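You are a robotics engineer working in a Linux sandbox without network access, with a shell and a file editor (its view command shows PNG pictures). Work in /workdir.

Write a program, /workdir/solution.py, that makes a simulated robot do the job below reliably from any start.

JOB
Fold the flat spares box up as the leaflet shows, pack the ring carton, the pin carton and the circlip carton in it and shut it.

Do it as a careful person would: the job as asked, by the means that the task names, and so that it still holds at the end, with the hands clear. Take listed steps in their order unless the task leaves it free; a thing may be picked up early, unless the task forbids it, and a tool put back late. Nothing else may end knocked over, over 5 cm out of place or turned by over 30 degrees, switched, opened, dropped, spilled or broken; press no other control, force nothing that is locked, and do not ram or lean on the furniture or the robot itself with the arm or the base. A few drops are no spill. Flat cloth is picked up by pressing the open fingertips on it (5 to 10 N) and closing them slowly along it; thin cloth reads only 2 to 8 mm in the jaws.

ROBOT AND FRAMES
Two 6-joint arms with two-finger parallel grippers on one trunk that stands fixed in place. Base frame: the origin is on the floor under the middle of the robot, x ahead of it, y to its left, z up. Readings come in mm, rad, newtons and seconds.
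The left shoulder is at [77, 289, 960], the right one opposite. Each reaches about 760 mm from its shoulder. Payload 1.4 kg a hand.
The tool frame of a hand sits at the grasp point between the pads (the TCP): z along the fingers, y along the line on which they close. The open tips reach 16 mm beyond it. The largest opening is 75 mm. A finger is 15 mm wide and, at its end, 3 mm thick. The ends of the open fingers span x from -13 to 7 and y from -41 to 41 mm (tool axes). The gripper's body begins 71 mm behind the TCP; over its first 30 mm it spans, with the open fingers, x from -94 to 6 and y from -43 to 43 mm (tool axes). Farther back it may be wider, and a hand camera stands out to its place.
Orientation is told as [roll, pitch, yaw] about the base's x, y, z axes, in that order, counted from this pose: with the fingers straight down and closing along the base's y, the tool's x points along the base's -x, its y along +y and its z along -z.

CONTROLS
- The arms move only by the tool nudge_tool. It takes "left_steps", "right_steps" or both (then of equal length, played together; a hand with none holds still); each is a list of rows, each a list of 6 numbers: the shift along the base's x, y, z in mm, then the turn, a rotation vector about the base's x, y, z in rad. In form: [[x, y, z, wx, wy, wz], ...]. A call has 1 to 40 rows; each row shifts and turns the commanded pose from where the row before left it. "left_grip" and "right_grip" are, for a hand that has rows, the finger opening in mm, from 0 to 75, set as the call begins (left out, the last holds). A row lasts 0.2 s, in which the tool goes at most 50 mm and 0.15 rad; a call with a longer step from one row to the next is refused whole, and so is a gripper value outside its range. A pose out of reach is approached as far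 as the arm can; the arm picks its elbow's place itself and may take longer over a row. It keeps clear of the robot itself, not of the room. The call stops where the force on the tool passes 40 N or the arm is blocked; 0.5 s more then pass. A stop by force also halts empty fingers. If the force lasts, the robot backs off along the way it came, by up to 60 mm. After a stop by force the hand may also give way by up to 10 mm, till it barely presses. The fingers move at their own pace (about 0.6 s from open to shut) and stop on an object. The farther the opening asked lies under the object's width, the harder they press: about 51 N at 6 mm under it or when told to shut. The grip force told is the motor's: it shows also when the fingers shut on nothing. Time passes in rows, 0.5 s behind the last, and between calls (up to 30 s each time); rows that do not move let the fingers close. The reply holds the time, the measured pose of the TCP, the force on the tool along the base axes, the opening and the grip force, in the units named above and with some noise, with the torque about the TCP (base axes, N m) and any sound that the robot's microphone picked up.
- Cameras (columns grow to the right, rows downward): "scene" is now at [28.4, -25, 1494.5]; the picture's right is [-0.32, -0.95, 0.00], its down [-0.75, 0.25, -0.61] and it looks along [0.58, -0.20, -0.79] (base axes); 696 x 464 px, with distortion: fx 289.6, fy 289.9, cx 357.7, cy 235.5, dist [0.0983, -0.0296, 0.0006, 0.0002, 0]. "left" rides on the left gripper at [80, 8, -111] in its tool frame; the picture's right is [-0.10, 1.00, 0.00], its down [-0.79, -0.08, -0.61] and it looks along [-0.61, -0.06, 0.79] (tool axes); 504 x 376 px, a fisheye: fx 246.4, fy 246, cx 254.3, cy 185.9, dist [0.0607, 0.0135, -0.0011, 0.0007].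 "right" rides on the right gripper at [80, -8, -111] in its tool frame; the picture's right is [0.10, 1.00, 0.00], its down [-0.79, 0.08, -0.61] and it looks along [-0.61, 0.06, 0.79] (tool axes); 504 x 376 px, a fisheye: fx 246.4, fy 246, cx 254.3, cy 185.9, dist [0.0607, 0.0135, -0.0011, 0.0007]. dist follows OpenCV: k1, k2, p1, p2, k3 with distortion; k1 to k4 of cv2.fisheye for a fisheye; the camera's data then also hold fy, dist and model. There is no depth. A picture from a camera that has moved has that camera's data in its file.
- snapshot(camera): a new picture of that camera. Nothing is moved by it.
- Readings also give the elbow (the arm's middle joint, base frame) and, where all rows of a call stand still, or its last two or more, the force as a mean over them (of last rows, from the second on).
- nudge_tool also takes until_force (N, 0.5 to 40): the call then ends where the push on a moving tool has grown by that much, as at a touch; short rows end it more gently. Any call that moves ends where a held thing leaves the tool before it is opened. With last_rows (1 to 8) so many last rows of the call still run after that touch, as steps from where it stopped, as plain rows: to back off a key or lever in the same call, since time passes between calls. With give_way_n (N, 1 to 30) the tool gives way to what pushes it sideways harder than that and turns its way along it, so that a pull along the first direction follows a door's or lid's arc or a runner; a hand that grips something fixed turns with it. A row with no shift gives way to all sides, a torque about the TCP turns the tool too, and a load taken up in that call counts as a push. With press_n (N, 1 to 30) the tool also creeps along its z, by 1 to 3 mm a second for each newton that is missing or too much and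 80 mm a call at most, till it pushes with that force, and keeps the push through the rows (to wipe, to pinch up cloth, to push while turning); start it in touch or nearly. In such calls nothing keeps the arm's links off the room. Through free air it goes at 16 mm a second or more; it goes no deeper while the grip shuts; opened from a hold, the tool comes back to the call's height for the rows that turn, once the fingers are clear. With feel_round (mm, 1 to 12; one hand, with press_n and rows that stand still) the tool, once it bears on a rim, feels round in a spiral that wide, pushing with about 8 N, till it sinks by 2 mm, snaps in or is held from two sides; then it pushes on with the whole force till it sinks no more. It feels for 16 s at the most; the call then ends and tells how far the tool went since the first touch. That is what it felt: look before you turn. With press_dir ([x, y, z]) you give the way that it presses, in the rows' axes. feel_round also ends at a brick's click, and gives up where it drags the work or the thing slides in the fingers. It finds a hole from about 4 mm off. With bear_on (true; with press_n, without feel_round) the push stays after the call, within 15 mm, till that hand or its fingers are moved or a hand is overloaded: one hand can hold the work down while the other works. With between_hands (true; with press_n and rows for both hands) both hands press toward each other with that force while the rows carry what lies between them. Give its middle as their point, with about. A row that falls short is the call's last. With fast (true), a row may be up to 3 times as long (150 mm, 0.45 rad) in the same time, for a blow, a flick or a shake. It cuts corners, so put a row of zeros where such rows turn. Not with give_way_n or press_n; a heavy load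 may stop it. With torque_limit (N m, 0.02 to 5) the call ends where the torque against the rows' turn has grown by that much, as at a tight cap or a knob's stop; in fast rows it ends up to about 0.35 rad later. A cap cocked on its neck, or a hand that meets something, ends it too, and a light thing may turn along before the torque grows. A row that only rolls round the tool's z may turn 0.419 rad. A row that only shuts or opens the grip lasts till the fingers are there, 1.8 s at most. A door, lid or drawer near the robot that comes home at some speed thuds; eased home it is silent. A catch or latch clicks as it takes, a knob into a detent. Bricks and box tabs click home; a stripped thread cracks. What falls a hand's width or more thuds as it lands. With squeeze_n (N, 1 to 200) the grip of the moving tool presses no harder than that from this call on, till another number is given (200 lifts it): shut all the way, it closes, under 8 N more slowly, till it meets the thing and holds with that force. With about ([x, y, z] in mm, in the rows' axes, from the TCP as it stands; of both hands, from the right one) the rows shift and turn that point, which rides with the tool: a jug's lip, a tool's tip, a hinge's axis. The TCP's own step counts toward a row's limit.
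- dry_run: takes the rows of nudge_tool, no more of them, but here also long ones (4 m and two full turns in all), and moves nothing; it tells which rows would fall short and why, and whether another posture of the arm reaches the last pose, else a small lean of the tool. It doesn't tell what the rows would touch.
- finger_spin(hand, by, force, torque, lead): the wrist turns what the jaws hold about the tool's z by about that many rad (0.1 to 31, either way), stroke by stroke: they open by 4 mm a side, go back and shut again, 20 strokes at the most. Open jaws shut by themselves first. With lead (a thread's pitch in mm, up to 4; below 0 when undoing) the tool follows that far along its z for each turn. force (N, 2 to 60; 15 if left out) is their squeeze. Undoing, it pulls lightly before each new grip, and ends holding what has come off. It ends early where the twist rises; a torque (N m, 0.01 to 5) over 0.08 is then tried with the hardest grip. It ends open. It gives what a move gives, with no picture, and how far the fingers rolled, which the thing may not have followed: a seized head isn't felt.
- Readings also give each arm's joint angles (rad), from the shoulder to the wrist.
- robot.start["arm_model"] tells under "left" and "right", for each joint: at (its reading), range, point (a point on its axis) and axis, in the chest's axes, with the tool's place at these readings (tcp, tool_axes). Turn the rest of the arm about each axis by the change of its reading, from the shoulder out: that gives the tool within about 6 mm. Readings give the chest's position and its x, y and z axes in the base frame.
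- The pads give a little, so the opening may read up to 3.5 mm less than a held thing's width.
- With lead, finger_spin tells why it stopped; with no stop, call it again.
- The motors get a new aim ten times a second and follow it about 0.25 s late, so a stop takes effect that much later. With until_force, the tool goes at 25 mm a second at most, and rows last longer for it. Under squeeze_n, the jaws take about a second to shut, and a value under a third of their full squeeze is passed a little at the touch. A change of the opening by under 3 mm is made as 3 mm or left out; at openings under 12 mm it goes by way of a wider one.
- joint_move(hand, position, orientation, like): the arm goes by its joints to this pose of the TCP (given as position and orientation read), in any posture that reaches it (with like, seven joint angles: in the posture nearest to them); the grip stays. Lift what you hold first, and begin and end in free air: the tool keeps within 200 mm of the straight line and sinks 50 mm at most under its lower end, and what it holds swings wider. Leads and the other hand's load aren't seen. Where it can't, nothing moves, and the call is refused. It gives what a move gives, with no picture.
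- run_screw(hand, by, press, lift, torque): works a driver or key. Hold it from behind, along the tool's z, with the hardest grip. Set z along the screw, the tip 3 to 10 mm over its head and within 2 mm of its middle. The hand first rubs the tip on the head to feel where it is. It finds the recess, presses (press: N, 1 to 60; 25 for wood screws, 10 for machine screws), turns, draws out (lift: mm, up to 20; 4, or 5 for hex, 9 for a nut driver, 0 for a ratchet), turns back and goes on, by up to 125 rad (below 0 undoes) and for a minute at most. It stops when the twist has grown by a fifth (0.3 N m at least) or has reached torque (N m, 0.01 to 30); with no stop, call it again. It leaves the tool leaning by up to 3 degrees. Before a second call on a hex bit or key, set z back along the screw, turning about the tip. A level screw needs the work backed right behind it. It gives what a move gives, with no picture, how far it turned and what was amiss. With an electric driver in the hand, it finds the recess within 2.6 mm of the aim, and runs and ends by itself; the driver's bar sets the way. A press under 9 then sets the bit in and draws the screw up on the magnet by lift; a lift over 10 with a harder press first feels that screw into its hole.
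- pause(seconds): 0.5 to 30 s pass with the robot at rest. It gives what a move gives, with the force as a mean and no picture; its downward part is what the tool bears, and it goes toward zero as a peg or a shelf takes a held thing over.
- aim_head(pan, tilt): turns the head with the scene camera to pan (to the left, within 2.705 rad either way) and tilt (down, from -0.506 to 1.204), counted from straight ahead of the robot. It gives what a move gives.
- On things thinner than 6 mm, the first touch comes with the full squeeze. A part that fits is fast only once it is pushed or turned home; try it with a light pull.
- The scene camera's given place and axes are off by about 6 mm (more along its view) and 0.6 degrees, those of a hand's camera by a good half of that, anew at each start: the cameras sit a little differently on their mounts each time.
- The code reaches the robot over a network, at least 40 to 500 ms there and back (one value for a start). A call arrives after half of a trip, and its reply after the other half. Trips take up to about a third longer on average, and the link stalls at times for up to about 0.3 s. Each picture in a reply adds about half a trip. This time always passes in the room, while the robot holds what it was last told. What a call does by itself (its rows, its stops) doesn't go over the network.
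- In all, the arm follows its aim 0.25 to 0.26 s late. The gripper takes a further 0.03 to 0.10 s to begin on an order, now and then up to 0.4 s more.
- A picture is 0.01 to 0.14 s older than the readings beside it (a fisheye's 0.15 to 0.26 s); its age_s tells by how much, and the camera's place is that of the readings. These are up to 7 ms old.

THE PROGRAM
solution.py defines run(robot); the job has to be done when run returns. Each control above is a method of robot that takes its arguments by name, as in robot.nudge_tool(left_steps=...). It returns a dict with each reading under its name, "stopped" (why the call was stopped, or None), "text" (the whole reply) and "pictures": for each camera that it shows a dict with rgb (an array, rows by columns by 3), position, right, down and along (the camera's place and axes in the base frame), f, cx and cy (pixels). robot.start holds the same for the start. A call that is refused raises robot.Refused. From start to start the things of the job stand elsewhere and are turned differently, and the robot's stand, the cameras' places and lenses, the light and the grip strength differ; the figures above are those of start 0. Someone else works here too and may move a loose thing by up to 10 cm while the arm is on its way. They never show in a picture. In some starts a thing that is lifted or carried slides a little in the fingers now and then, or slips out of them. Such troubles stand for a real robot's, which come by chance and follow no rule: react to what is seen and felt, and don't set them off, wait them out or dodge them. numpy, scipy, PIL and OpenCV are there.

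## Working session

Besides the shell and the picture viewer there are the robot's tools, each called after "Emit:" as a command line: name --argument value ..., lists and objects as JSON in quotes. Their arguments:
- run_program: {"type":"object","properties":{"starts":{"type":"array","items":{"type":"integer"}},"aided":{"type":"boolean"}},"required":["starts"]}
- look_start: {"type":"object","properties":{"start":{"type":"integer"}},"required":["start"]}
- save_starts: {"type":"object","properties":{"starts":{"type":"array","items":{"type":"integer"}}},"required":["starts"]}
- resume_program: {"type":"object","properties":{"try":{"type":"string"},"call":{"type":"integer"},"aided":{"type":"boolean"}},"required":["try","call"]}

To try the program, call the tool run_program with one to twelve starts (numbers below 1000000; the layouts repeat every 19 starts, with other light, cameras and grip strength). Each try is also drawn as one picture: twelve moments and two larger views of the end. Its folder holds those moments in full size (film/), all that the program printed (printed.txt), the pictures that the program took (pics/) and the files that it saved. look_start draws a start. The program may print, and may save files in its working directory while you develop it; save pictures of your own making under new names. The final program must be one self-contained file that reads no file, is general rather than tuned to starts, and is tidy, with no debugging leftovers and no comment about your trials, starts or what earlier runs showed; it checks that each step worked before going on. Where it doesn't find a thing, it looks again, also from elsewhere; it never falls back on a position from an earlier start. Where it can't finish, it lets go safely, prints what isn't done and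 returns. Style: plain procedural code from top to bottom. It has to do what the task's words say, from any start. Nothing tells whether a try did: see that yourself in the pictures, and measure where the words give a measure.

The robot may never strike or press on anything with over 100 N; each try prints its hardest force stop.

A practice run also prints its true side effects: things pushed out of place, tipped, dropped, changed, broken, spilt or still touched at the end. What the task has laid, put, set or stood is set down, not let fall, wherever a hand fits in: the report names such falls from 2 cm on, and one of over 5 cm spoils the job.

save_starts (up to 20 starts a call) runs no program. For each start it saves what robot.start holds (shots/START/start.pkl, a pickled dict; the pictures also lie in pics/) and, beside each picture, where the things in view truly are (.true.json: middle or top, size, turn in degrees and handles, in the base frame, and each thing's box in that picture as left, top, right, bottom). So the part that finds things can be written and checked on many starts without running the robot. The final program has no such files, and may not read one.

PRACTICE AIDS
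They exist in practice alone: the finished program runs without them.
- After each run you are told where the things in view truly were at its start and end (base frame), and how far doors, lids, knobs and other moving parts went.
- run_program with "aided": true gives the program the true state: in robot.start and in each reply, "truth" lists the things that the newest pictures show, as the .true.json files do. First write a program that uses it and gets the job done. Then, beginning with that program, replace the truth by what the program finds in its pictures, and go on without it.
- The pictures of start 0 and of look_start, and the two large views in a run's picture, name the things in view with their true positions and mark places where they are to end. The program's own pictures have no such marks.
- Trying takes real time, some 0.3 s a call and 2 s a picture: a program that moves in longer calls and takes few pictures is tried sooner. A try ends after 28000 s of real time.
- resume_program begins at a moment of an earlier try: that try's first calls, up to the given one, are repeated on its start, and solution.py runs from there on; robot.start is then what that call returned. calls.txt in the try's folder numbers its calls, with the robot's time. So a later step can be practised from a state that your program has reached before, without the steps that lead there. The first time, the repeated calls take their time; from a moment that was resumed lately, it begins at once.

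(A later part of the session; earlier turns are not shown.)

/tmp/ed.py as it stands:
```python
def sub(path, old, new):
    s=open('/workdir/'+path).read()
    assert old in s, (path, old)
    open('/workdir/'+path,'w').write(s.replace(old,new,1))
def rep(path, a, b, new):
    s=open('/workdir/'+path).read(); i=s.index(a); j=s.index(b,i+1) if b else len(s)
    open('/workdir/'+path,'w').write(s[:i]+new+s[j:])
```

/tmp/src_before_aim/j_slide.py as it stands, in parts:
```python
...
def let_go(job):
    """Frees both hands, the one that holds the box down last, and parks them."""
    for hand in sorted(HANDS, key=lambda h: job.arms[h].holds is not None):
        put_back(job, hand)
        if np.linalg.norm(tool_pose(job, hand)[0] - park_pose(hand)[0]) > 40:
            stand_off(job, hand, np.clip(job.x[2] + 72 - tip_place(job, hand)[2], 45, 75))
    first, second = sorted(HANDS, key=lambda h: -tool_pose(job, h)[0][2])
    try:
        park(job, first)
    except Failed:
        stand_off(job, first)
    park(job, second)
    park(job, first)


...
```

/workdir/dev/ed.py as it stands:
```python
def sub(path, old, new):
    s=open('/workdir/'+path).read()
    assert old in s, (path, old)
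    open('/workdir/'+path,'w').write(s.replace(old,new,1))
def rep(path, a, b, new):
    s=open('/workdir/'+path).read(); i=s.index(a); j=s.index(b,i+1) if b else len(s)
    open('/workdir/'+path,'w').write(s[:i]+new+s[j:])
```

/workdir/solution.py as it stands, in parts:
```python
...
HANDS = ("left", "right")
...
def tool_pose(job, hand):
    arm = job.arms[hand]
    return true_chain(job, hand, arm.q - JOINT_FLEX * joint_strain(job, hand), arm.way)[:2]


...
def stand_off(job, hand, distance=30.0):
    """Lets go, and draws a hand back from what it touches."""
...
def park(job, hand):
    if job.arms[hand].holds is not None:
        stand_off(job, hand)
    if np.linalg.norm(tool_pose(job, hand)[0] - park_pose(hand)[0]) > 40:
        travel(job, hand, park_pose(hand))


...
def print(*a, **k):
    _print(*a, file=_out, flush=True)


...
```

Emit:
resume_program --try "130_start246" --call 329 --aided true

```text
start 246: the program ran to its end; ended at 828 s after 49 calls; force stops 0; side effects: none; picture: runs/132_start246/film.png
truly, at the start (base frame, mm): flat spares box middle [338.0, 138.0, 741.0], turned 24.0 degrees; ring carton middle [473.0, -67.0, 749.0], turned -132.0 degrees; flat spares box inside top [338.0, 140.0, 743.0], turned 24.0 degrees; pin carton middle [530.0, -124.0, 750.0], turned 74.0 degrees; circlip carton middle [567.0, -29.0, 749.0], turned 55.0 degrees; flat spares box back wall middle [300.0, 226.0, 741.0], turned to -0.0 degrees (shut 90.0, open 0.0); flat spares box right side middle [449.0, 187.0, 741.0], turned to 0.0 degrees (shut 90.0, open 0.0); flat spares box right back ear middle [410.0, 274.0, 741.0], turned to 0.0 degrees (shut 90.0, open 0.0); flat spares box front wall middle [377.0, 51.0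, 741.0], turned to -0.0 degrees (shut 90.0, open 0.0); flat spares box wall top middle [388.0, 26.0, 741.0], turned to -0.0 degrees (shut 90.0, open 0.0); flat spares box right front ear middle [488.0, 98.0, 741.0], turned to -0.0 degrees (shut 90.0, open 0.0); flat spares box left side middle [228.0, 90.0, 741.0], turned to 0.0 degrees (shut 90.0, open 0.0); flat spares box left front ear middle [267.0, 1.0, 741.0], turned to -0.0 degrees (shut 90.0, open 0.0); flat spares box lid middle [264.0, 309.0, 741.0], turned to -0.0 degrees (shut 90.0, open 0.0); flat spares box left back ear middle [190.0, 177.0, 741.0], turned to 0.0 degrees (shut 90.0, open 0.0); flat spares box inner wall middle [399.0, 1.0, 741.0], turned to -0.0 degrees (shut 90.0, open 0.0)
truly, at the end (base frame, mm): flat spares box middle [346.0, 135.0, 742.0], turned 15.0 degrees; ring carton middle [473.0, -67.0, 749.0], turned -132.0 degrees; flat spares box inside top [345.0, 137.0, 743.0], turned 15.0 degrees; pin carton middle [530.0, -124.0, 750.0], turned 74.0 degrees; circlip carton middle [567.0, -29.0, 749.0], turned 55.0 degrees; flat spares box lid flap middle [276.0, 398.0, 742.0], turned to 0.0 degrees (shut 90.0, open 0.0); flat spares box lid middle [298.0, 315.0, 742.0], turned to -0.0 degrees (shut 90.0, open 0.0); leaflet middle [532.0, 430.0, 873.0], turned -46.0 degrees; flat spares box right lid wing middle [404.0, 346.0, 742.0], turned to 0.1 degrees (shut 90.0, open 0.0); flat spares box right back ear middle [395.0, 224.0, 766.0], turned to 79.5 degrees (shut 90.0, open 0.0); flat spares box left lid wing middle [191.0, 290.0, 742.0], turned to 0.6 degrees (shut 90.0, open 0.0); flat spares box back wall middle [321.0, 228.0, 742.0], turned to 0.0 degrees (shut 90.0,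 open 0.0); flat spares box left back ear middle [259.0, 188.0, 766.0], turned to 77.3 degrees (shut 90.0, open 0.0); flat spares box right side middle [440.0, 160.0, 766.0], turned to 88.8 degrees (shut 90.0, open 0.0); flat spares box left side middle [252.0, 110.0, 766.0], turned to 88.8 degrees (shut 90.0, open 0.0); flat spares box wall top middle [363.0, 69.0, 790.0], turned to 79.7 degrees (shut 90.0, open 0.0)
truly, parts that move: flat spares box back wall turns from 90 (shut) to 0 (open) degrees: -0 at the start, -0 to 0.1 on the way, 0 at the end; flat spares box right side turns from 90 (shut) to 0 (open) degrees: 0 at the start, 0 to 91.6 on the way, 88.8 at the end; flat spares box right back ear turns from 90 (shut) to 0 (open) degrees: 0 at the start, 0 to 79.5 on the way, 79.5 at the end; flat spares box front wall turns from 90 (shut) to 0 (open) degrees: -0 at the start, -0 to 101.5 on the way, 89.5 at the end; flat spares box wall top turns from 90 (shut) to 0 (open) degrees: -0 at the start, -0 to 98.6 on the way, 79.7 at the end; flat spares box right front ear turns from 90 (shut) to 0 (open) degrees: -0 at the start, -0 to 133.6 on the way, 89.6 at the end; flat spares box left side turns from 90 (shut) to 0 (open) degrees: 0 at the start, 0 to 91.6 on the way, 88.8 at the end; flat spares box left front ear turns from 90 (shut) to 0 (open) degrees: -0 at the start, -0 to 133.6 on the way, 89.6 at the end
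```

```bash
cd /workdir && ./p "" 200
```

```text
== 132_start246
--- lock_front at call 329, clock 0
 329 >> roll inner: r 0.3/2.0 at -12 z [ 13.  -0. -99.] hold [-32.  40.] [ -4. -31. -95.] var 0.0 1s
 334 r 62/69 box 346 137 y15 (-4 -4 -0) s- 75 fe- 77/81 be- 77 s+ 68 fe+ 65 be+ 80/76 fr 34 rim 6/2
       pushed 98% 8.9 N  s- 70 fe- 134 fe+ 134 fr 102 rim 48 in 12
       lean [-12. -46.  64.] [0, 0.9, -1.6] at [-11.  -44.3  66.8]  fe- 115 fe+ 114 fr 97 rim 38 in 6
       lean [-12. -44.  58.] [0, 0, -8] at [-10.9 -42.7  61.7]  fe- 120 s+ 71 fe+ 120 rim 46
       lean [-12. -46.  52.] [0, -2.0, -18] at [-12.7 -41.4  56.3]  s- 74 fe- 128 s+ 74 fe+ 127 rim 55 in 10
   [349] stopped in row 2 (right hand): the force on the tool changed by as much as was asked; the commanded pose now lies on the row's line, as far along as the tool got
forced stopped in row 2 (right hand): the force on the tool changed by as much as was asked; the commanded pose now lies on the row's line, as far along as the tool got [-0.2, 0.7, 4.4] [1.1, 0.1, 4.1
       lean [-12. -46.  64.] [0, 0.9, -1.6] at [-11.7 -46.1  63.5]  fe- 110 fe+ 110 fr 95 rim 46 in 6
       lean [-12.  -44.   57.4] [0, 0, -8] at [-10.8 -44.9  57.3]  s- 79 fe- 115 s+ 79 fe+ 115 rim 59 in 10
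       lean [-12. -46.  52.] [0, np.float64(-3.0649025362855644), -18] at [-11.3 -46.5  54.4]  rim 62
       lean [-12. -46.  54.] [0, 0.9, -1.6] at [-11.1 -47.8  52.8]  s- 87 fe- 96 s+ 89 fe+ 90 fr 90 rim 76 in 6
       lean [-12. -44.  46.] [0, 0, -8] at [-12.3 -44.5  40. ]  s- 90 fe- 93 rim 99 in 17
       lean [-12. -46.  43.] [0, np.float64(-3.093942127802148), -18] at [-17.3 -51.8  19.5]  in 58
       lean [-12. -47.  28.] [0, -3, -4.5] at [-21.5 -48.6   2.6]  fe- 90 in 63
   [369] heard: click, click
 374 r 50/51 box 346 135 y15 (-3 -2 -1) rim 80 in 99
--- end at call 374, clock 816
```

```bash
cd /workdir && cat src/l_lid.py src/m_pack.py
```

```text
# ---------------------------------------------------------------- back wall, wings and flap

WING_STANDS = [(425, 45, 32), (430, 110, 45)]
ANY_GRIP = [(slant, up) for slant in (-30, -15, 0, 15, 30) for up in (1, -1)]


def grip_frames(spot, grips):
    """Tool poses in a panel's frame whose fingertips reach over its far edge to spot.

    Each grip is a slant (degrees) and the sign of the tool's y along the panel's normal.
    """
    ways = [(-spin(2, slant * DEG) @ EY, up * EZ) for slant, up in grips]
    rots = np.array([np.column_stack([np.cross(up, way), up, way]) for way, up in ways])
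    return np.array([*spot, 0]) - rots @ TIP, rots


def grip_path(stages, name, frames):
    """Tool poses (candidate, stage) that ride with a panel."""
    poses = [stage[INDEX[name]] for stage in stages]
    return np.stack([place(pose, frames[0]) for pose in poses], 1), np.stack([pose[1] @ frames[1] for pose in poses], 1)


def bending_wrench(job, poses, name, spot):
    """Force and moment at a spot of a panel that hold the creases between it and the floor at their angles."""
    point = place(poses[INDEX[name]], [*spot, 0])
    rows, moments = [], []
    for k in PANELS[INDEX[name]].line:
        panel, rest = PANELS[k], job.x[FOLDS][k - 1]
        axis = poses[k][1] @ panel.axis
        rows.append(np.r_[np.cross(axis, point - place(poses[k], panel.point)), 150 * axis])
        strain = (crease_angle(poses, k) - rest) / max(13 * DEG, 0.9 * rest)
        moments.append(crease_moment(panel.name) * np.clip(strain, -1, 1))
    return np.linalg.lstsq(np.array(rows), moments, rcond=0.02)[0] * [1, 1, 1, 150, 150, 150]


def key_stages(job, keys, count):
    return stroke_stages(job, SimpleNamespace(keys=keys, pushes=np.zeros(len(keys))), count)[0]


def grip_options(job, move):
    """Each of the move's ways lists crease angles: it is held at the last but one and let go at the last."""
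    options = []
    for keys in move.ways:
        stages = key_stages(job, keys[:-1], 7) + [folded(job, keys[-1])]
        stages = stages[:1] + stages + stages[-1:]
        for spot in move.spots:
            frames = grip_frames(spot, move.grips)
            positions, rots = grip_path(stages, move.panel, frames)
            positions[:, [0, -1]] -= move.approach * rots[..., 2][:, [0, -1]]
            wrenches = np.array([bending_wrench(job, poses, move.panel, spot) for poses in stages])
            wrenches[-2:] = 0
            for hand in HANDS:
                rated = path_costs(job, hand, positions, rots, 3, stages, wrenches, move.touched, FINGER_SIDE != 0)
                options += [SimpleNamespace(hand=hand, cost=rated.costs[i] + 1 + rots[k, :, 2, 2].max(),
                                            balls=rated.balls[i], aimed=rated.aimed[i], rot=rots[k, 0], at=spot,
                                            frame=(frames[0][k:k + 1], frames[1][k:k + 1]), keys=list(keys),
                                            points=positions[k] + rots[k] @ TIP, forces=wrenches[:, :3])
                            for i, k in enumerate(rated.keep)]
    return options, stages


def plan_grip(job, move):
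    options, stages = grip_options(job, move)
    return pair_up(job, options, move.support, stages)


def riding_path(move, plan, stages):
    positions, rots = grip_path(stages, move.panel, plan.frame)
    return positions[0], rots[0]


def turn_gripped(job, move, plan):
    """Shuts the jaws on a panel, turns it, holds it till its creases have set, turns it back and lets go."""
    hand = plan.hand
    stages = key_stages(job, plan.keys[:-1], 30)
    path = riding_path(move, plan, stages)
    wrenches = np.array([bending_wrench(job, poses, move.panel, plan.at) for poses in stages])
    job.arms[hand].gripping = True
    follow(job, {hand: (path[0][:1], path[1][:1])}, {hand: 0}, rest=8, squeeze_n=45)
    if not 0.7 < job.arms[hand].opening < 7:
        raise Failed(f"the {hand} hand missed the card")
    if follow(job, {hand: path}, pushes={hand: wrenches}) or job.arms[hand].opening < 0.7:
        raise Failed(f"the {hand} hand lost the card")
    for name, (angle, spread) in move.resting.items():
        expect(job, name, angle * DEG, spread * DEG)
    wait(job, 3)
    path = riding_path(move, plan, key_stages(job, plan.keys[-2:], 12))
    follow(job, {hand: path}, pushes={hand: np.linspace(0.8, 0, 12)[:, None] * wrenches[-1]})
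    open_jaws(job, hand, 26)
    position, rot = tool_pose(job, hand)
    slide(job, hand, (position - (move.approach + 5) * rot[:, 2], rot), 12)
    glance(job, hand)


def grip_and_turn(job, move, plan):
    hand = plan.hand
    take_hold(job, plan)
    position, rot = (a[0] for a in riding_path(move, plan, [present_panels(job)]))
    travel(job, hand, (position - move.approach * rot[:, 2], rot), 45)
    glance(job, hand)
    plan.keys[0] = {name: fold(job, name) for name in plan.keys[0]}
    pose = tuple(a[0] for a in riding_path(move, plan, [present_panels(job)]))
    slide(job, hand, pose, 10)
    settle(job, hand, pose)
    turn_gripped(job, move, plan)


def scoop_path(job, move, plan):
    """Tool positions by which the lower finger gets under the raised lid and lifts it into the jaws."""
    stages = key_stages(job, [{name: fold(job, name) for name in plan.keys[0]}, plan.keys[0]], 12)
    edge = np.array([place(poses[INDEX["flap"]], [plan.at[0], 292, 0]) for poses in stages])
    end, rot = (a[0] for a in riding_path(move, plan, stages[-1:]))
    normal, steps = stages[-1][INDEX["lid"]][1][:, 2], np.arange(12)
    return (end + edge - edge[-1] + np.outer(np.interp(steps, [0, 2, 8, 11], [8, 22, 22, 0]), normal)
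            - np.outer(np.interp(steps, [0, 3, 9], [34, 34, 0]), rot[:, 2])), rot, normal


def scoop_entry(job, move, plan):
    """The tool's positions before the lid's edge and round it, and its rotation."""
    path, rot, _ = scoop_path(job, move, plan)
    return path[0] - np.outer([40, 0], rot[:, 2]), rot


def plan_scoop(job, move):
    """Like plan_grip, with room for the arm where the hand comes in, low down and far out."""
    options, stages = grip_options(job, move)
    for option in options:
        positions, rot = scoop_entry(job, move, option)
        rots = np.array([rot, rot])
        balls = arm_balls(option.hand, motor_joints(job, option.hand, positions, rots)[0], positions, rots, 48)
        option.cost += crowding((thing_gaps(job, balls, 10) - RADII).min(), 4, 18) + crowding(shelf_gaps(balls).min(), -32, -5)
    return pair_up(job, options, move.support, stages)


def scoop_and_turn(job, move, plan):
    hand = plan.hand
    take_hold(job, plan)
    positions, rot = scoop_entry(job, move, plan)
    travel(job, hand, (positions[0], rot), 48)
    glance(job, hand)
    path, rot, normal = scoop_path(job, move, plan)
    slide(job, hand, (path[0], rot), 12)
    through(job, hand, path[1:10], rot, np.zeros(3), np.outer(np.minimum(np.arange(9) / 3, 1), 0.9 * normal))
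    turn_gripped(job, move, plan)


def angles_of(names, *rows):
    return [{name: angle * DEG for name, angle in zip(names, row)} for row in rows]


def lid_edge_move():
    return lift_move("lid", "flap", [(u, 292) for u in (0, -40, 40)], 40, {"back": 7 * DEG, "flap": 4 * DEG}, 45)


def back_move(job):
    ways = [angles_of(("back", "lid"), (max(10, fold(job, "back") / DEG), 42), (50, 32), (88, lid), (51, lid))
            for lid in (12, 4)]
    return SimpleNamespace(planner=plan_scoop, player=scoop_and_turn, liked=FLAT_STANDS, fair=4.0, support="floor",
                           panel="lid", ways=ways, spots=[(u, 234) for u in (-40, 0, 40)], grips=ANY_GRIP,
                           touched=["lid", "flap"], approach=20, resting={"back": (44, 12), "lid": (17, 12)})


def raise_back(job):
    for attempt in range(8):
        if fold(job, "back") > 33 * DEG:
            return
        low = place(present_panels(job)[INDEX["flap"]], [0, 292, 0])[2] < job.x[2] + 32
        try_move(job, lid_edge_move() if low else back_move(job), max(attempt - 1, 0))
    raise Failed("the back wall does not come up")


def hinge_move(job):
    """Bends the crease between the back wall and the lid, so that the wings stand high enough to be gripped."""
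    back, lid = fold(job, "back") / DEG, fold(job, "lid") / DEG
    ways = [angles_of(("back", "lid"), (back, lid), (held, 60), (held, 36)) for held in (max(back, 44), 38)]
    return SimpleNamespace(planner=plan_grip, player=grip_and_turn, liked=FLAT_STANDS, fair=4.0, support="floor",
                           panel="lid", ways=ways, spots=[(u, 234) for u in (-40, 0, 40)], grips=ANY_GRIP,
                           touched=["lid", "flap"], approach=72, resting={"back": (42, 10), "lid": (32, 10)})


def wing_move(job, s):
    name = "wing" + TAG[s]
    back, now = fold(job, "back") / DEG, fold(job, name) / DEG
    ways = [angles_of(("back", name), (back, now), (back + more, now + 40), (back + more, 157), (back + more, 91))
            for more in (0, -15, 15)]
    resting = {name: (89, 3), "back": (back, 12), "lid": (fold(job, "lid") / DEG, 6), "flap": (-8, 7)}
    return SimpleNamespace(planner=plan_grip, player=grip_and_turn, liked=WING_STANDS, fair=3.5, support="front",
                           panel=name, ways=ways, spots=[(s * 122, 220)], grips=[(-s * a, -s) for a in (0, 10, 20, 30)],
                           touched=[name, "lid", "~flap"], approach=45, resting=resting)


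def flap_move(job):
    names = ("back", "lid", "flap")
    ways = [angles_of(names, [fold(job, name) / DEG for name in names], (back, 14, 102), (back, 14, 60))
            for back in (25, 15)]
    return SimpleNamespace(planner=plan_grip, player=grip_and_turn, liked=WING_STANDS + FLAT_STANDS, fair=4.0,
                           support="front", panel="flap", ways=ways, spots=[(u, 272) for u in (-20, 0, 20)],
                           grips=ANY_GRIP, touched=["flap"], approach=45,
                           resting={"flap": (57, 4), "back": (20, 14), "lid": (13, 7)})


def fold_wings(job):
    for s in TAG:
        for attempt in range(5):
            if fold(job, "wing" + TAG[s]) > (81 if attempt < 3 else 76) * DEG:
                break
            if s < 0 and attempt % 2 == 0 and fold(job, "back") + fold(job, "lid") < 66 * DEG:
                try_move(job, hinge_move(job), attempt // 2)
            try_move(job, wing_move(job, s), attempt)
        else:
            raise Failed("a wing of the lid does not stay folded in")
    for attempt in range(5):
        if fold(job, "flap") > 43 * DEG:
            return
        try_move(job, flap_move(job), attempt)
    raise Failed("the lid's flap does not stay folded in")


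# ---------------------------------------------------------------- packing

CARTON_SQUEEZE = 7.0
CLEAR_MIDDLE, CLEAR_HALF = np.array([0.0, 4.0]), np.array([83.0, 53.0])  # the floor that wings and flap leave free


def carton_grips(twist, lean, tilt):
    """Tool rotations in a carton's frame. The fingers lean along its held faces and tilt across them."""
    return spin(2, twist) @ spin(1, -lean) @ spin(0, tilt) @ DOWN


def grip_positions(rots, middles, base, opening):
    """Tool positions at which the fingers' ends lie round cartons at middles that stand at the height base."""
    claws = turned(rots, claw_points(0))
    lowest = claws[..., 2].min(-1)
    low = (claws[..., 2] < lowest[..., None] + 9)[..., None]
    positions = middles - (claws * low).sum(-2) / low.sum(-2)
    positions[..., 2] = base + 3.5 - lowest + np.abs(rots[..., 2, 1]) * opening / 2
    return positions


def ground_under(job, point):
    """The height of the box's floor or of the table, whichever lies under a point."""
    inside = (np.abs(local(box_pose(job.x), point)[:2]) < [WALL_U, WALL_V]).all()
    return job.x[2] + HALF_CARD if inside else table_height(job)


def floor_places(job, name):
    """Places (u, v, turn) at which a carton fits on the box's floor, its half sizes there, and how crowded it is."""
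    slots = grid_points(np.arange(-72, 73, 8), np.arange(-32, 41, 12), np.arange(4) * np.pi / 2)
    half = np.abs(spin(2, slots[:, 2]) @ CARTON_SIZE[name])[:, :2] / 2
    costs = np.where((CLEAR_HALF - np.abs(slots[:, :2] - CLEAR_MIDDLE) - half).min(1) > 3.5, 0, np.inf)
    for other, (middle, axes) in job.packed.items():
        gaps = np.abs(slots[:, :2] - middle[:2]) - half - (np.abs(axes) @ CARTON_SIZE[other])[:2] / 2
        costs += crowding(gaps.max(1), 5, 16)
    return slots[costs < 5], half[costs < 5], costs[costs < 5]


def floor_slots(job, name):
    """Places on the box's floor for a carton, and their costs: least at the box's ends, with room left for the rest."""
    slots, half, costs = floor_places(job, name)
    costs += (0.03 * (CLEAR_HALF[0] - np.abs(slots[:, 0]) - half[:, 0]) + 0.1 * (half[:, 0] - half.min(initial=99))
              + 0.01 * np.abs(slots[:, 1] - CLEAR_MIDDLE[1]))
    for later in CARTON_SIZE.keys() - {name, *job.packed}:
        places, extents, crowded = floor_places(job, later)
        gaps = np.abs(slots[:, None, :2] - places[:, :2]) - half[:, None] - extents
        costs += (crowding(gaps.max(2), 14, 30) + 3 * crowded).min(1, initial=99)
    costs -= costs.min(initial=999)
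    return slots[costs < 4], costs[costs < 4]


def table_slots(job, name):
    """Free places (u, v, turn) on the table from which a carton is easy to take, and their costs."""
    spots = grid_points(np.arange(275, 520, 15), np.arange(-330, 330, 15), [job.x[2]])
    spots = spots[[cv2.pointPolygonTest(job.footing, (x, y), True) > -8 for x, y, _ in spots]]
    others = SimpleNamespace(**{**vars(job), "packed": [name, *job.packed]})
    card = [panel_distance(panel, pose, spots + up * EZ) for panel, pose in zip(PANELS, present_panels(job)) for up in (0, 40)]
    costs = (crowding(np.min(card + [thing_gaps(others, spots)], 0), 55, 95)
             + ((spots[:, 0] - 380) / 150) ** 2 + np.linalg.norm(spots - job.cartons[name][0], axis=1) / 400)
    best = np.argsort(costs)[:12]
    turns = np.arange(0, 360, 20) * DEG
    slots = [[u, v, angle] for u, v, _ in local(box_pose(job.x), spots[best]) for angle in turns]
    return np.reshape(slots, (-1, 3)), np.repeat(costs[best], len(turns))


def over_carton(positions, rots):
    """Where the hand waits before it takes a carton: a little above it, and from there back along the fingers."""
    return positions + 24 * EZ + rots[..., 2] * (CARRY_HEIGHT - 24) / rots[..., 2:, 2]


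def rate_reaches(job, hand, starts, positions, rots, opening):
    """Costs of going down from starts to these poses."""
    paths = np.stack([starts, positions + 24 * EZ, positions], 1)
    rated = path_costs(job, hand, paths, np.repeat(rots[:, None], 3, 1), opening, [present_panels(job)] * 3, np.zeros(3))
    balls = local(box_pose(job.x), rated.balls[:, -1])
    for name, pose in job.packed.items():
        gaps = block_gaps(pose, CARTON_SIZE[name] / 2, balls) - RADII
        rated.costs += crowding(gaps.min(1, initial=99), 2, 8)
    costs = np.full(len(positions), np.inf)
    costs[rated.keep] = rated.costs
    return costs


def plan_pack(job, move):
    size, (middle, axes) = CARTON_SIZE[move.name], job.cartons[move.name]
    slots, slot_costs = move.slots(job, move.name)
    leans = np.arange(-49, 50, 7) * DEG
    twists, tilts, _ = grid_points([0, -12, 12], [0, -8, 8, -15, 15], [0]).T * DEG
    slot, drop_lean = np.divmod(np.arange(len(slots) * len(leans)), len(leans))
    best = NO_PLAN
    for hand in HANDS if len(slots) else ():
        for quarter in range(4):
            width = size[1 - quarter % 2]
            opening = min(width + 24, WIDE)
            grips = carton_grips(twists[:, None] + quarter * np.pi / 2, leans, tilts[:, None])
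            picks = axes @ grips.reshape(-1, 3, 3)
            ends = grip_positions(picks, middle, ground_under(job, middle), opening)
            pick_costs = (rate_reaches(job, hand, over_carton(ends, picks), ends, picks, opening).reshape(-1, len(leans))
                          + leans ** 2 + ((twists / (12 * DEG)) ** 2 + (tilts * (width + 16) / 7) ** 2)[:, None])
            askew = pick_costs.min(1).argmin()
            if pick_costs.min() >= best.total:
                continue
            turns = spin(2, slots[slot, 2]) @ grips[askew, drop_lean]
            drops = box_pose(job.x)[1] @ turns
            ends = grip_positions(drops, in_box(job, slots[slot] * [1, 1, 0]), job.x[2] + HALF_CARD, width + 9)
            costs = (rate_reaches(job, hand, ends + CARRY_HEIGHT * EZ, ends, drops, width + 9) + slot_costs[slot]
                     + pick_costs[askew, :, None] + ((leans[:, None] - leans[drop_lean]) / (12 * DEG)) ** 2)
            i, k = np.unravel_index(costs.argmin(), costs.shape)
            if costs[i, k] < best.total:
                best = SimpleNamespace(hand=hand, total=costs[i, k], width=width, opening=opening,
                                       rot=axes @ grips[askew, i], slot=slots[slot[k]], drop_rot=turns[k])
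    return best


def pick_carton(job, name, plan):
    """Takes a carton up. Returns False if it lies elsewhere than the plan thought."""
    hand, arm, (middle, axes) = plan.hand, job.arms[plan.hand], job.cartons[name]
    position = grip_positions(plan.rot, middle, ground_under(job, middle), plan.opening)
    travel(job, hand, (over_carton(position, plan.rot), plan.rot), plan.opening)
    wait(job, 0.5)
    if not find_carton(job, take_view(job, hand), name, middle, 130):
        del job.cartons[name]
        return False
    order = 4 if name == "ring" else 2
    twist = wrap(order * heading_of(axes.T @ job.cartons[name][1][:, 0])) / order
    if np.linalg.norm(job.cartons[name][0] - middle) > 22 or abs(twist) > 14 * DEG:
        return False
    middle, axes, rot = job.cartons[name][0], spin(2, twist) @ axes, spin(2, twist) @ plan.rot
    position = grip_positions(rot, middle, ground_under(job, middle), plan.opening)
    slide(job, hand, (position + 24 * EZ, rot), 14)
    settle(job, hand, (position + 24 * EZ, rot))
    slide(job, hand, (position, rot), 7)
    del job.cartons[name]
    shut_jaws(job, hand, CARTON_SQUEEZE)
    check_load(job, plan)
    arm.taken = tool_pose(job, hand)
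    arm.load = local(arm.taken, place((middle, axes), CARTON_POINTS * CARTON_SIZE[name]))
    slide(job, hand, (position + 24 * EZ, rot), 10)
    slide(job, hand, (over_carton(position, rot), rot), 14)
    check_load(job, plan)
    return True


def check_load(job, plan):
    if not plan.width - 6 < job.arms[plan.hand].opening < plan.width + 7:
        raise Failed("a carton is not in the jaws")


def drop_pose(job, plan):
    """The point of the tool and its load that will touch the floor first, where it is to be, and the tool's rotation."""
    rot = box_pose(job.x)[1] @ plan.drop_rot
    load = job.arms[plan.hand].load
    lowest = min((load @ rot[2]).min(), rot[2] @ lowest_point(rot))
    tip = load.mean(0) + (lowest - load.mean(0) @ rot[2]) * rot[2]
    return in_box(job, [*plan.slot[:2], HALF_CARD]), rot, tip


def pack_carton(job, move, plan):
    hand = plan.hand
    if job.arms[hand].holds is not None:
        stand_off(job, hand)
    park(job, OTHER[hand])
    if not pick_carton(job, move.name, plan):
        return
    point, rot, tip = drop_pose(job, plan)
    travel(job, hand, at_tip(point + CARRY_HEIGHT * EZ, rot, tip))
    check_load(job, plan)
    glance(job, hand)
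    point, rot, tip = drop_pose(job, plan)
    settle(job, hand, at_tip(point + 58 * EZ, rot, tip), tip)
    slide(job, hand, at_tip(point + 18 * EZ, rot, tip), 12, tip=tip)
    check_load(job, plan)
    touch_down(job, hand, point, rot, tip)
    through(job, hand, [tip_place(job, hand, tip) + 0.5 * EZ] * 2, rot, tip)
    open_jaws(job, hand, job.arms[hand].opening + 10)
    slide(job, hand, at_tip(point + (CARRY_HEIGHT + 10) * EZ, rot, tip), 12, tip=tip)
    loosen(job, 1.5)
    find_carton(job, look(job, hand), move.name, point, 60)


def note_packed(job, name):
    """Counts a carton as packed if it lies clear of the box's walls and leaves room for the others."""
    box, (middle, axes) = box_pose(job.x), job.cartons[name]
    job.packed[name] = local(box, middle), box[1].T @ axes
    corners = place(job.packed[name], CARTON_POINTS * CARTON_SIZE[name])
    if ((np.abs(corners[:, :2] - CLEAR_MIDDLE) > CLEAR_HALF + 5).any()
            or any(len(floor_places(job, later)[0]) == 0 for later in CARTON_SIZE.keys() - job.packed.keys())):
        del job.packed[name]
    return name in job.packed


def pack_move(job, name):
    """A carton that lies too near or too far to be packed in one go is first put down at a better place."""
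    move = SimpleNamespace(planner=plan_pack, player=pack_carton, liked=FLAT_STANDS + WING_STANDS, fair=3.0,
                           panel="lid", name=name, slots=floor_slots)
    if not 280 < job.cartons[name][0][0] < 520 and plan_pack(job, move).total > move.fair:
        move.slots, move.fair = table_slots, 6.0
    return move


def pack_cartons(job):
    let_go(job)
    look_again(job)
    for name in CARTON_SIZE:
        for attempt in range(9):
            if name not in job.cartons:
                let_go(job)
                if search_cartons(job, [name]):
                    raise Failed(f"the {name} carton was not found")
            if note_packed(job, name):
                break
            try_move(job, pack_move(job, name), attempt // 2)
        else:
            raise Failed(f"the {name} carton is not in its place in the box")
```

```bash
cd /workdir && cat src/n_shut.py src/g_survey.py
```

```text
# ---------------------------------------------------------------- shutting the lid

TUCK_LID = 64 * DEG  # the lid's angle at which the flap is pushed over the front wall


def lid_track(job, u, bases, count, every=1):
    """Tool poses (candidate, stage) in which the open hand's front finger brings the lid up and over till it is ajar."""
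    back, lid = fold(job, "back") / DEG, fold(job, "lid") / DEG
    edge = place(present_panels(job)[INDEX["lid"]], [0, 252.6, 0])[2] - table_height(job)
    pitch = np.interp(edge, [60, 76], [-22, -36])
    # Rows: back wall, lid and the hand's pitch in degrees, the finger's depth past the lid's edge, and its push.
    # The finger goes low early: from higher up it would bend the lid first, and the wings would jam on the back ears.
    rows = np.array([(back, lid, pitch, 22, 0.8), (max(45, back + 5), max(24, lid), -36, 75, 1.5),
                     (88, max(24, lid), -36, 80, 2.2), (90, max(52, lid + 3), -34, 70, 1.6)])
    table = between(rows, np.interp(np.linspace(*rows[[0, 3], :2].sum(1), count), rows[:, :2].sum(1), range(4)))
    stages = [folded(job, dict(back=row[0] * DEG, lid=row[1] * DEG)) for row in table]
    box = box_pose(job.x)[1]
    turns = table[:, 2:3] * DEG * box[:, 0]
    rots = turn(turns) @ bases[:, None]
    points = claw_points(WIDE, [-np.sign(bases[0, :, 1] @ box[:, 1])])[::every]
    lids = [poses[INDEX["lid"]] for poses in stages]
    positions = [touch_positions(rots[:, k], points, place(lid, [u, 252.6, 0]), lid[1][:, 1], lid[1][:, 2], table[k, 3])[0]
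                 for k, lid in enumerate(lids)]
    normals = np.array([lid[1][:, 2] for lid in lids])
    return SimpleNamespace(stages=stages, points=np.stack(positions, 1), rots=rots, turns=turns, normals=normals,
                           forces=table[:, 4:] * normals, steering=0.08)


def lid_stop(job, position, rot, angle):
    """The tool's position, in line with position, at which its rear finger stands just behind the back wall
    and its front finger holds the lid down to angle."""
    box = box_pose(job.x)
    claws = turned(box[1].T @ rot, claw_points(WIDE))
    front = claws[:, 1] < np.median(claws[:, 1])
    v = WALL_V + 5 - claws[~front, 1].min()
    out = np.array([0, np.cos(angle), np.sin(angle)])
    height = (HALF_CARD - ((claws[front] + [0, v - WALL_V, -WALL_H]) @ out).min()) / out[2]
    return place(box, [local(box, position)[0], v, height])


def tuck_track(job, u):
    """The track on which a fingertip pushes the flap upright."""
    back, lid, flap = (fold(job, name) for name in ("back", "lid", "flap"))
    stages = [folded(job, dict(flap=angle)) for angle in np.linspace(flap, 1.5 * np.pi - back - lid, 12)]
    inward = box_pose(job.x)[1][:, 1]
    points = np.array([place(poses[INDEX["flap"]], [u, 292, -HALF_CARD]) for poses in stages]) - 8 * EZ
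    points[:, 2] = np.maximum(points[:, 2], job.x[2] + 55)
    return SimpleNamespace(points=np.vstack([points, points[-1] + 6 * inward]), normals=np.tile(inward, (13, 1)),
                           forces=np.outer([*np.linspace(1, 3.5, 12), 4], inward), steering=0.08)


def tuck_choices(job, hand):
    inward = box_pose(job.x)[1][:, 1]
    rots = tool_choices(heading_of(inward), [15], np.arange(-36, 37, 12), [90, 270])
    tips = TIP + 2.5 * np.sign(rots[:, :, 1] @ inward)[:, None] * EY
    us = np.repeat([-20, 0, 20], len(rots))
    rots, tips = np.tile(rots, (3, 1, 1)), np.tile(tips, (3, 1))
    points = in_box(job, us[:, None, None] * EX + [[0, -100, 76], [0, -56, 62]])
    stages = [folded(job, dict(back=np.pi / 2, lid=TUCK_LID, flap=flap * DEG)) for flap in (57, 115)]
    rated = path_costs(job, hand, points - np.einsum("nij,nj->ni", rots, tips)[:, None], np.repeat(rots[:, None], 2, 1),
                       0, stages, 4 * inward, ("flap", "lid", *FRONT_PANELS), FINGER_SIDE != 0)
    rated.rots, rated.tips, rated.us = rots[rated.keep], tips[rated.keep], us[rated.keep]
    rated.costs += 1 + rated.rots[:, 2, 2] + 0.005 * np.abs(rated.us)
    return rated


def plan_shut(job, move):
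    tucks, options = {hand: tuck_choices(job, hand) for hand in HANDS}, []
    touched = ["lid", "flap", "back", "back ear-", "back ear+"]
    for u, twist in grid_points([-30, 0, 30], [90, 270], [0])[:, :2]:
        bases = tool_choices(box_heading(job, -EY), [0], np.arange(-30, 31, 10), [twist])
        track = lid_track(job, u, bases, 7, 3)
        start = track.points[:, :1] - 35 * track.rots[:, :1, :, 2] - 8 * track.normals[0]
        stops = [[lid_stop(job, position, rot, angle) for angle in (TUCK_LID, np.pi / 2)]
                 for position, rot in zip(track.points[:, -1], track.rots[:, -1])]
        positions, rots = np.concatenate([start, track.points, stops], 1), track.rots[:, [0, *range(7), 6, 6]]
        forces = np.vstack([np.zeros(3), track.forces, -2 * EZ, -6 * EZ])
        for hand in HANDS:
            rated = path_costs(job, hand, positions, rots, WIDE, track.stages[:1] + track.stages, forces, touched,
                               FINGER_SIDE != 0)
            rated.costs += 3 * (1 + bases[rated.keep, 2, 2]) + 0.003 * abs(u)
            tuck = tucks[OTHER[hand]]
            for i in best_few(rated, 6) if len(tuck.keep) else ():
                costs = (tuck.costs + crowding(arms_gap(tuck.balls, rated.balls[i, -2:]).min(1), 16, 40)
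                         + crowding(arms_gap(tuck.aimed, rated.aimed[i, -2:]).min(1), 14, 30))
                k = costs.argmin()
                pusher = SimpleNamespace(hand=OTHER[hand], rot=tuck.rots[k], tip=tuck.tips[k], at=tuck.us[k])
                options.append(SimpleNamespace(hand=hand, cost=rated.costs[i] + costs[k], balls=rated.balls[i, :-2],
                                               aimed=rated.aimed[i, :-2], rot=bases[rated.keep[i]], tip=np.zeros(3), at=u,
                                               points=track.points[0], forces=track.forces, pusher=pusher))
    return pair_up(job, options, "rim", track.stages)


def bring_lid_over(job, plan):
    hand = plan.hand
    track = lid_track(job, plan.at, plan.rot[None], 20)
    rot = track.rots[0, 0]
    travel(job, hand, (track.points[0, 0] - 35 * rot[:, 2] - 8 * track.normals[0], rot), WIDE)
    glance(job, hand)
    track = lid_track(job, plan.at, plan.rot[None], 20)
    track.points = track.points[0]
    slide(job, hand, (track.points[0] - 6 * track.normals[0], track.rots[0, 0]), 8)
    expect(job, "back", 70 * DEG, 15 * DEG)
    expect(job, "lid", 40 * DEG, 15 * DEG)
    if push_along(job, plan, track, 30, 1, 25)[0] < 17:
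        raise Failed("the lid did not come over")
    plan.rot = track.rots[0, -1]
    expect(job, "back", 88 * DEG, 2 * DEG)
    expect(job, "lid", 52 * DEG, 5 * DEG)
    expect(job, "flap", min(fold(job, "flap"), 65 * DEG), 6 * DEG)


def lower_lid(job, plan, angle, force):
    """Presses the lid down to an angle. Returns the force that it last took."""
    here, down = tool_pose(job, plan.hand)[0], np.tile(-EZ, (4, 1))
    goal = lid_stop(job, here, plan.rot, angle)
    track = SimpleNamespace(points=np.linspace([*goal[:2], here[2]], goal, 4), normals=down, forces=force * down, steering=0.05)
    expect(job, "lid", angle, 4 * DEG)
    return push_along(job, plan, track, 12, 4, 15)[1] if here[2] > goal[2] + 1 else force * down[0]


def set_lid_ajar(job, plan):
    """Holds the lid so high that the upright flap clears the front wall, and corrects it by eye."""
    force = lower_lid(job, plan, TUCK_LID, 1.6)
    for _ in range(4):
        glance(job, plan.pusher.hand)
        miss = fold(job, "back") + fold(job, "lid") - np.pi / 2 - TUCK_LID
        if abs(miss) < 2.5 * DEG:
            return
        goal = tool_pose(job, plan.hand)[0] + np.clip(70 * miss, -8, 14) * EZ
        through(job, plan.hand, [goal] * 2, plan.rot, plan.tip, [force] * 2, rest=1)
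        expect(job, "lid", fold(job, "lid") - miss, 5 * DEG)
    glance(job, plan.pusher.hand)


def draw_back(job, hand, offsets):
    """Takes a hand off the box through offsets in the box frame, as far as it reaches."""
    position, rot = tool_pose(job, hand)
    job.arms[hand].holds = None
    points = position + np.array(offsets) @ box_pose(job.x)[1].T
    reached = np.cumprod(motor_joints(job, hand, points, np.tile(rot, (len(points), 1, 1)))[1] > 0) > 0
    if reached.any():
        through(job, hand, points[reached], rot, np.zeros(3), free=True)
    if not reached.all():
        stand_off(job, hand, 20)


def tuck_flap(job, plan):
    """While one hand holds the lid ajar, the other pushes the flap upright and keeps it so till it is in the box."""
    pusher, holder = plan.pusher, job.arms[plan.hand]
    draw_back(job, pusher.hand, [(0, 0, 0), (0, -2, 3), (0, -14, 8), (0, -28, 16), (0, -40, 24)])
    travel(job, pusher.hand, at_tip(in_box(job, [pusher.at, -100, 76]), pusher.rot, pusher.tip))
    loosen(job, 5)
    set_lid_ajar(job, plan)
    track = tuck_track(job, pusher.at)
    slide(job, pusher.hand, at_tip(track.points[0] - 5 * track.normals[0], pusher.rot, pusher.tip), 8, tip=pusher.tip)
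    holder.holds, holder.hold_aim = np.zeros(3), holder.aim.copy()
    pusher.force = push_along(job, pusher, track, 9, 1.5, 12)[1]
    holder.holds = None
    reach = box_tip(job, pusher)[1]
    if reach < -60:
        raise Failed("the flap did not go over the front wall")
    for angle, back in ((70, 2.5), (75, 4.25), (80, 5.5)):
        lean_on(job, pusher, [pusher.at, reach - back, 56], [0, 3.5, 0], 2)
        lower_lid(job, plan, angle * DEG, 4)
    draw_back(job, pusher.hand, [(0, -1, 0), (0, -5, 3), (0, -14, 10), (0, -25, 25)])


def expect_shut(job, spread):
    for name, angle in (("back", 88), ("lid", 93), ("flap", 86)):
        expect(job, name, angle * DEG, spread)


def shut_lid(job, move, plan):
    take_hold(job, plan)
    bring_lid_over(job, plan)
    tuck_flap(job, plan)
    lower_lid(job, plan, 92 * DEG, 5)
    wait(job, 3)
    draw_back(job, plan.hand, [(0, min(up, 10), up) for up in (1, 3, 5, 8, 11, 14, 18, 22, 35, 50)])
    expect_shut(job, 20 * DEG)


def is_shut(job):
    """With the hands clear, looks whether the lid lies on the box and hides the cartons."""
    let_go(job)
    doubt(job, PANELS[INDEX["flap"]].line, 20 * DEG)
    view, shut = look_again(job), twin(job)
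    expect_shut(shut, 2 * DEG)
    loosen(shut, 5)
    if fit_views(shut, [view]) > view_support(job, view) - 5 and fit_share([view]) > 0.9:
        job.x, job.cov = shut.x, shut.cov
    return (fold(job, "back") + fold(job, "lid") > 172 * DEG
            and not any(find_carton(job, view, name, job.x[:3], 90) for name in CARTON_SIZE))


def shut_box(job):
    move = SimpleNamespace(planner=plan_shut, player=shut_lid, liked=FLAT_STANDS + WING_STANDS, fair=1.8, panel="flap")
    for attempt in range(7):
        try_move(job, move, attempt)
        if is_shut(job):
            return
        if attempt % 2 and min(fold(job, "flap") - 43 * DEG, fold(job, "wing-") - 76 * DEG, fold(job, "wing+") - 76 * DEG) < 0:
            fold_wings(job)
    raise Failed("the lid does not stay shut")


# ---------------------------------------------------------------- the job

STEPS = [("finding the flat box", survey),
         ("standing the side walls up", raise_sides),
         ("folding the ears in", fold_ears),
         ("raising the front wall", raise_front),
         ("rolling the inner wall over till its tabs click", lock_front),
         ("squaring the back ears", square_back_ears),
         ("raising the back wall", raise_back),
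         ("folding the lid's wings and flap", fold_wings),
         ("packing the cartons", pack_cartons),
         ("shutting the lid", shut_box)]


def run(robot):
    job = new_job(robot)
    for k, (_, step) in enumerate(STEPS):
        try:
            step(job)
        except (Failed, robot.Refused) as trouble:
            print(f"Stopped, as {trouble}. Not done: {'; '.join(what for what, _ in STEPS[k:])}.")
            break
    else:
        print("The box is folded, packed and shut.")
    try:
        let_go(job)
    except (Failed, robot.Refused) as trouble:
        print(f"The hands are not both clear, as {trouble}.")
# ---------------------------------------------------------------- looking round

CLEAR_GAIN = 16.0  # the support by which a new reading of a crease has to beat one that was thought sure


def take_view(job, name):
    return new_view(job, name, take_picture(job, name))


def look(job, name):
    """Takes a picture and corrects the filter by the box's edges in it."""
    view = take_view(job, name)
    fit_box(job, view)
    return view


def best_fit(job, views, leeways):
    """A copy of the job that is fitted to the views. Each leeway (shift, creases) is tried till one fits well."""
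    fits = []
    for shift, folds in leeways:
        trial = twin(job)
        loosen(trial, shift, folds)
        fits.append((read_creases(trial, views), trial, [view.fit for view in views]))
        if min(fit_share(views), fit_share(views[:1])) > 0.8:
            break
    _, trial, found = max(fits, key=lambda fit: fit[0])
    for view, fit in zip(views, found):
        view.fit = fit
    return trial


def glance(job, hand):
    """Checks the box with a hand's camera, and with the other cameras too if anything is in doubt.

    Returns the share of the box's outline that the hand's camera bears out.
    """
    loosen(job, 1.0, 0.5 * DEG)
    views, trial = [take_view(job, hand)], twin(job)
    fit_box(trial, views[0])
    if crease_spreads(job).max() > 6 * DEG or fit_share(views) < 0.75:
        views += [take_view(job, name) for name in (OTHER[hand], "scene")]
        trial = best_fit(job, views, [(0, 0), (6, 4 * DEG)])
    if fit_share(views) < 0.65 and fit_share(views[2:]) < 0.85:
        raise Failed("the box does not look as it should")
    job.x, job.cov = trial.x, trial.cov
    return fit_share(views[:1])


def aim_head(job, pan):
    take_reply(job, job.robot.aim_head(pan=float(pan), tilt=1.0))


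def fold_guesses(job):
    """The crease angles that are expected and, if they differ much, those from before the last move."""
    sprung = np.where(crease_spreads(job) > 9 * DEG, job.before, job.x[FOLDS])
    return [job.x[FOLDS].copy(), sprung][:1 + int(np.abs(sprung - job.x[FOLDS]).max() > 15 * DEG)]


def locate_box(job, near, reach, yaws):
    """Searches the head camera's pictures for the box. Returns the view that shows it, or None."""
    for pan in (0.0, -0.5, 0.5):
        aim_head(job, heading_of(near) + pan)
        view = take_view(job, "scene")
        for folds in fold_guesses(job):
            trial = twin(job)
            trial.x[FOLDS] = folds
            score, x, y, yaw = find_box(trial, view, near, reach, yaws)
            trial.x[STAND] = x, y, wrap(yaw)
            loosen(trial, shift=12)
            read_creases(trial, [view])
            if score > 0.3 and fit_share([view]) > 0.65:
                job.x, job.cov = trial.x, trial.cov
                return view
    return None


def read_box(job, views, unsure):
    """Fits the box to several views, then searches once more for each crease that is bent or unsure.

    Only an angle for which the views speak clearly replaces the one before.
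    """
    read_creases(job, views)
    support = fit_views(twin(job), views)
    for k in 1 + np.flatnonzero(unsure | (job.x[FOLDS] > 30 * DEG)):
        trial = twin(job)
        doubt(trial, [k], 12 * DEG)
        found = read_creases(trial, views)
        if found > support + CLEAR_GAIN:
            job.x, job.cov, support = trial.x, trial.cov, found
    return SimpleNamespace(x=job.x, cov=job.cov, support=fit_views(twin(job), views), share=fit_share(views[:1]))


def look_again(job):
    """With the hands parked, finds where the box is and how it is folded. Returns the head camera's view."""
    loosen(job, 4, 5 * DEG)
    aim_head(job, heading_of(job.x))
    views, unsure, fits = [take_view(job, name) for name in ("scene", *HANDS)], crease_spreads(job) > 9 * DEG, []
    for folds in fold_guesses(job):
        trial = twin(job)
        trial.x[FOLDS] = folds
        fits.append(read_box(trial, views, unsure))
    best = max(fits, key=lambda fit: fit.support)
    if best.share < 0.85 and locate_box(job, job.x[:2], 200, job.x[5] + np.arange(-60, 61, 4) * DEG):
        best = max(best, read_box(job, views, unsure), key=lambda fit: fit.support)
    elif best.share < 0.7:
        raise Failed("the box was not found")
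    job.x, job.cov = best.x, best.cov
    return views[0]


def view_pose(job, hand, target, distance, twist=0.0, sideways=0.0):
    """A clear pose from which the hand's camera sees target just beyond the fingertips, or None."""
    toward = bearing(hand, target)
    eye, axes = camera_mount(job, hand)
    for lean in np.arange(0, 1.0, 0.1):
        rot = hand_rotation(toward + twist, np.hypot(lean, sideways), toward + np.arctan2(sideways, lean))
        position = target - rot @ (eye + distance * unit(axes @ [0, -0.2, 1]))
        position[2] = max(position[2], job.x[2] + 75)
        q, room = motor_joints(job, hand, position, rot)
        if room > 0.12 and hand_gaps(job, hand, q[None], WIDE, present_panels(job))[1][0] > 25:
            return position, rot
    return None


def calibrate(job, hand):
    """Looks at the flat blank from several postures, which shows the arm's and the camera's errors."""
    fingers = 0
    for twist, sideways, distance in ((0, 0, 300), (0.9, 0.3, 260), (-0.9, -0.3, 260), (0, 0, 235)):
        pose = view_pose(job, hand, in_box(job, [0, 30, 0]), distance, twist, sideways)
        if pose is None:
            continue
        travel(job, hand, pose, WIDE)
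        wait(job, 0.5)
        picture = take_picture(job, hand)
        if fingers < 2:
            fingers += fit_fingers(job, hand, picture)
        view, trial = new_view(job, hand, picture), twin(job)
        fit_box(trial, view)
        if fit_share([view]) > 0.7:
            job.x, job.cov = trial.x, trial.cov
        else:
            park(job, hand)
            look_again(job)
    park(job, hand)


def note_cartons(job, view, names):
    """Notes where a view shows these cartons. Returns those that it does not show."""
    return [name for name in names if not find_carton(job, view, name, np.array([420.0, 0, 0]), 480)]


def search_cartons(job, names):
    """Looks for cartons with the head, then with the hands' cameras. Returns those that were not found."""
    for pan in (-0.4, 0.3):
        if names:
            aim_head(job, pan)
            names = note_cartons(job, look(job, "scene"), names)
    aim_head(job, heading_of(job.x))
    for hand, x, y in (("right", 270, -120), ("right", 480, -120), ("left", 270, 150), ("left", 480, 150)):
        pose = view_pose(job, hand, np.array([x, y, job.x[2]]), 330) if names else None
        if pose is not None:
            travel(job, hand, pose, WIDE)
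            names = note_cartons(job, look(job, hand), names)
            park(job, hand)
    return names


def survey(job):
    """Finds the blank, the leaflet, the table and the cartons, and the errors of the arms and cameras."""
    paths = {hand: line(tool_pose(job, hand), park_pose(hand), rows=12) for hand in HANDS}
    follow(job, paths, {hand: WIDE for hand in HANDS}, free=True)
    view = locate_box(job, np.array([400.0, 80.0]), 400, np.arange(0, 360, 4) * DEG)
    if view is None:
        raise Failed("the box was not found")
    for pan in (0.7, -0.3):
        if find_leaflet(job, view):
            break
        aim_head(job, pan)
        view = look(job, "scene")
    for hand in HANDS:
        calibrate(job, hand)
    aim_head(job, heading_of(job.x))
    view = look(job, "scene")
    find_leaflet(job, view)
    find_table(job, view)
    search_cartons(job, note_cartons(job, view, CARTON_SIZE))
    note_footing(job)
```

```bash
cd /workdir && cp -r src /tmp/src_before_letgo && python3 - <<'EOF'
exec(open('/workdir/dev/ed.py').read())
sub('src/j_slide.py','''    first, second = sorted(HANDS, key=lambda h: -tool_pose(job, h)[0][2])
    try:
        park(job, first)
    except Failed:
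        stand_off(job, first)
    park(job, second)
    park(job, first)
''','''    upper_first = sorted(HANDS, key=lambda h: -tool_pose(job, h)[0][2])
    for hand in upper_first * 2:
        try:
            park(job, hand)
        except Failed:
            stand_off(job, hand)
    for hand in upper_first:
        park(job, hand)
''')
EOF
./build.py final && cp solution.py /tmp/final_c.py && wc solution.py && grep -n "print(\|open(\|truth\|pickle\|DEV\|TODO" solution.py; grep -n "#" solution.py | grep -v -- '-----' | cut -c1-170; awk 'length>130' solution.py | wc -l; python3 -m pyflakes solution.py 2>&1 | head
```

```text
  3349  20974 164101 solution.py
3342:            print(f"Stopped, as {trouble}. Not done: {'; '.join(what for what, _ in STEPS[k:])}.")
3345:        print("The box is folded, packed and shut.")
3349:        print(f"The hands are not both clear, as {trouble}.")
168:# The hand, in tool axes. A finger is a claw: rows give z, its x from and to, and its thickness.
306:# One Kalman filter holds the box's pose, its crease angles, the head camera's error and, for each
307:# arm, the errors that lie between its motors' readings and its true hand and camera.
310:STAND = [0, 1, 5]  # the box's x, y and yaw
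321:JOINT_STIFFNESS = np.array([80.0, 80.0, 80.0, 10.0, 10.0, 10.0])  # N m per rad between aim and reading
322:JOINT_FLEX = np.array([.0006, .0006, .0012, .008, .009, .009])     # rad per N m between reading and link
836:CARTON_COLOUR = {"ring": (2, 0, 0.35), "pin": (0, 1, 0.45), "circlip": (1, 0, 0.22)}  # channel, over channel, by
994:MOST_LEAD = 84.0  # how far the motors' aim may lie beyond the hand before the arm counts as blocked
1222:# Rows: the joint at which a link begins, a share of its length, the radius, and a shift along the wrist's axis.
1435:CLEAR_GAIN = 16.0  # the support by which a new reading of a crease has to beat one that was thought sure
1798:CREASE_MOMENT = 0.92  # N mm for each mm of crease, while it yields
1799:KEPT_SHARE = 0.58     # of the angle at which a crease is held for some seconds
1886:        # The hand is turned a little, so that the lowest corner of the pad meets the edge first.
2351:FLAT_STANDS = [(420, 50, 0)]  # x, y and yaw (degrees) at which the hands get at the flat box well
2465:ROCK_TILTS = (5, 9, 12, 15)  # degrees by which the hand that pinches the walls is rocked into the box
2902:CLEAR_MIDDLE, CLEAR_HALF = np.array([0.0, 4.0]), np.array([83.0, 53.0])  # the floor that wings and flap leave free
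3117:TUCK_LID = 64 * DEG  # the lid's angle at which the flap is pushed over the front wall
3125:    # Rows: back wall, lid and the hand's pitch in degrees, the finger's depth past the lid's edge, and its push.
3126:    # The finger goes low early: from higher up it would bend the lid first, and the wings would jam on the back ears.
0
python3.13: No module named pyflakes
```

```bash
cd /workdir && cat src/c_vision.py | sed -n 1,60p >/dev/null; python3 - <<'EOF'
import ast,re
s=open('/workdir/solution.py').read(); t=ast.parse(s)
names=[n.name for n in t.body if isinstance(n,(ast.FunctionDef,ast.ClassDef))]
for n in t.body:
    if isinstance(n,ast.Assign):
        for a in n.targets: names+= [x.id for x in ast.walk(a) if isinstance(x,ast.Name)]
for n in names:
    if len(re.findall(r'\b'+n+r'\b',s))<2: print('unused',n)
EOF
```

```text
(no output)
```

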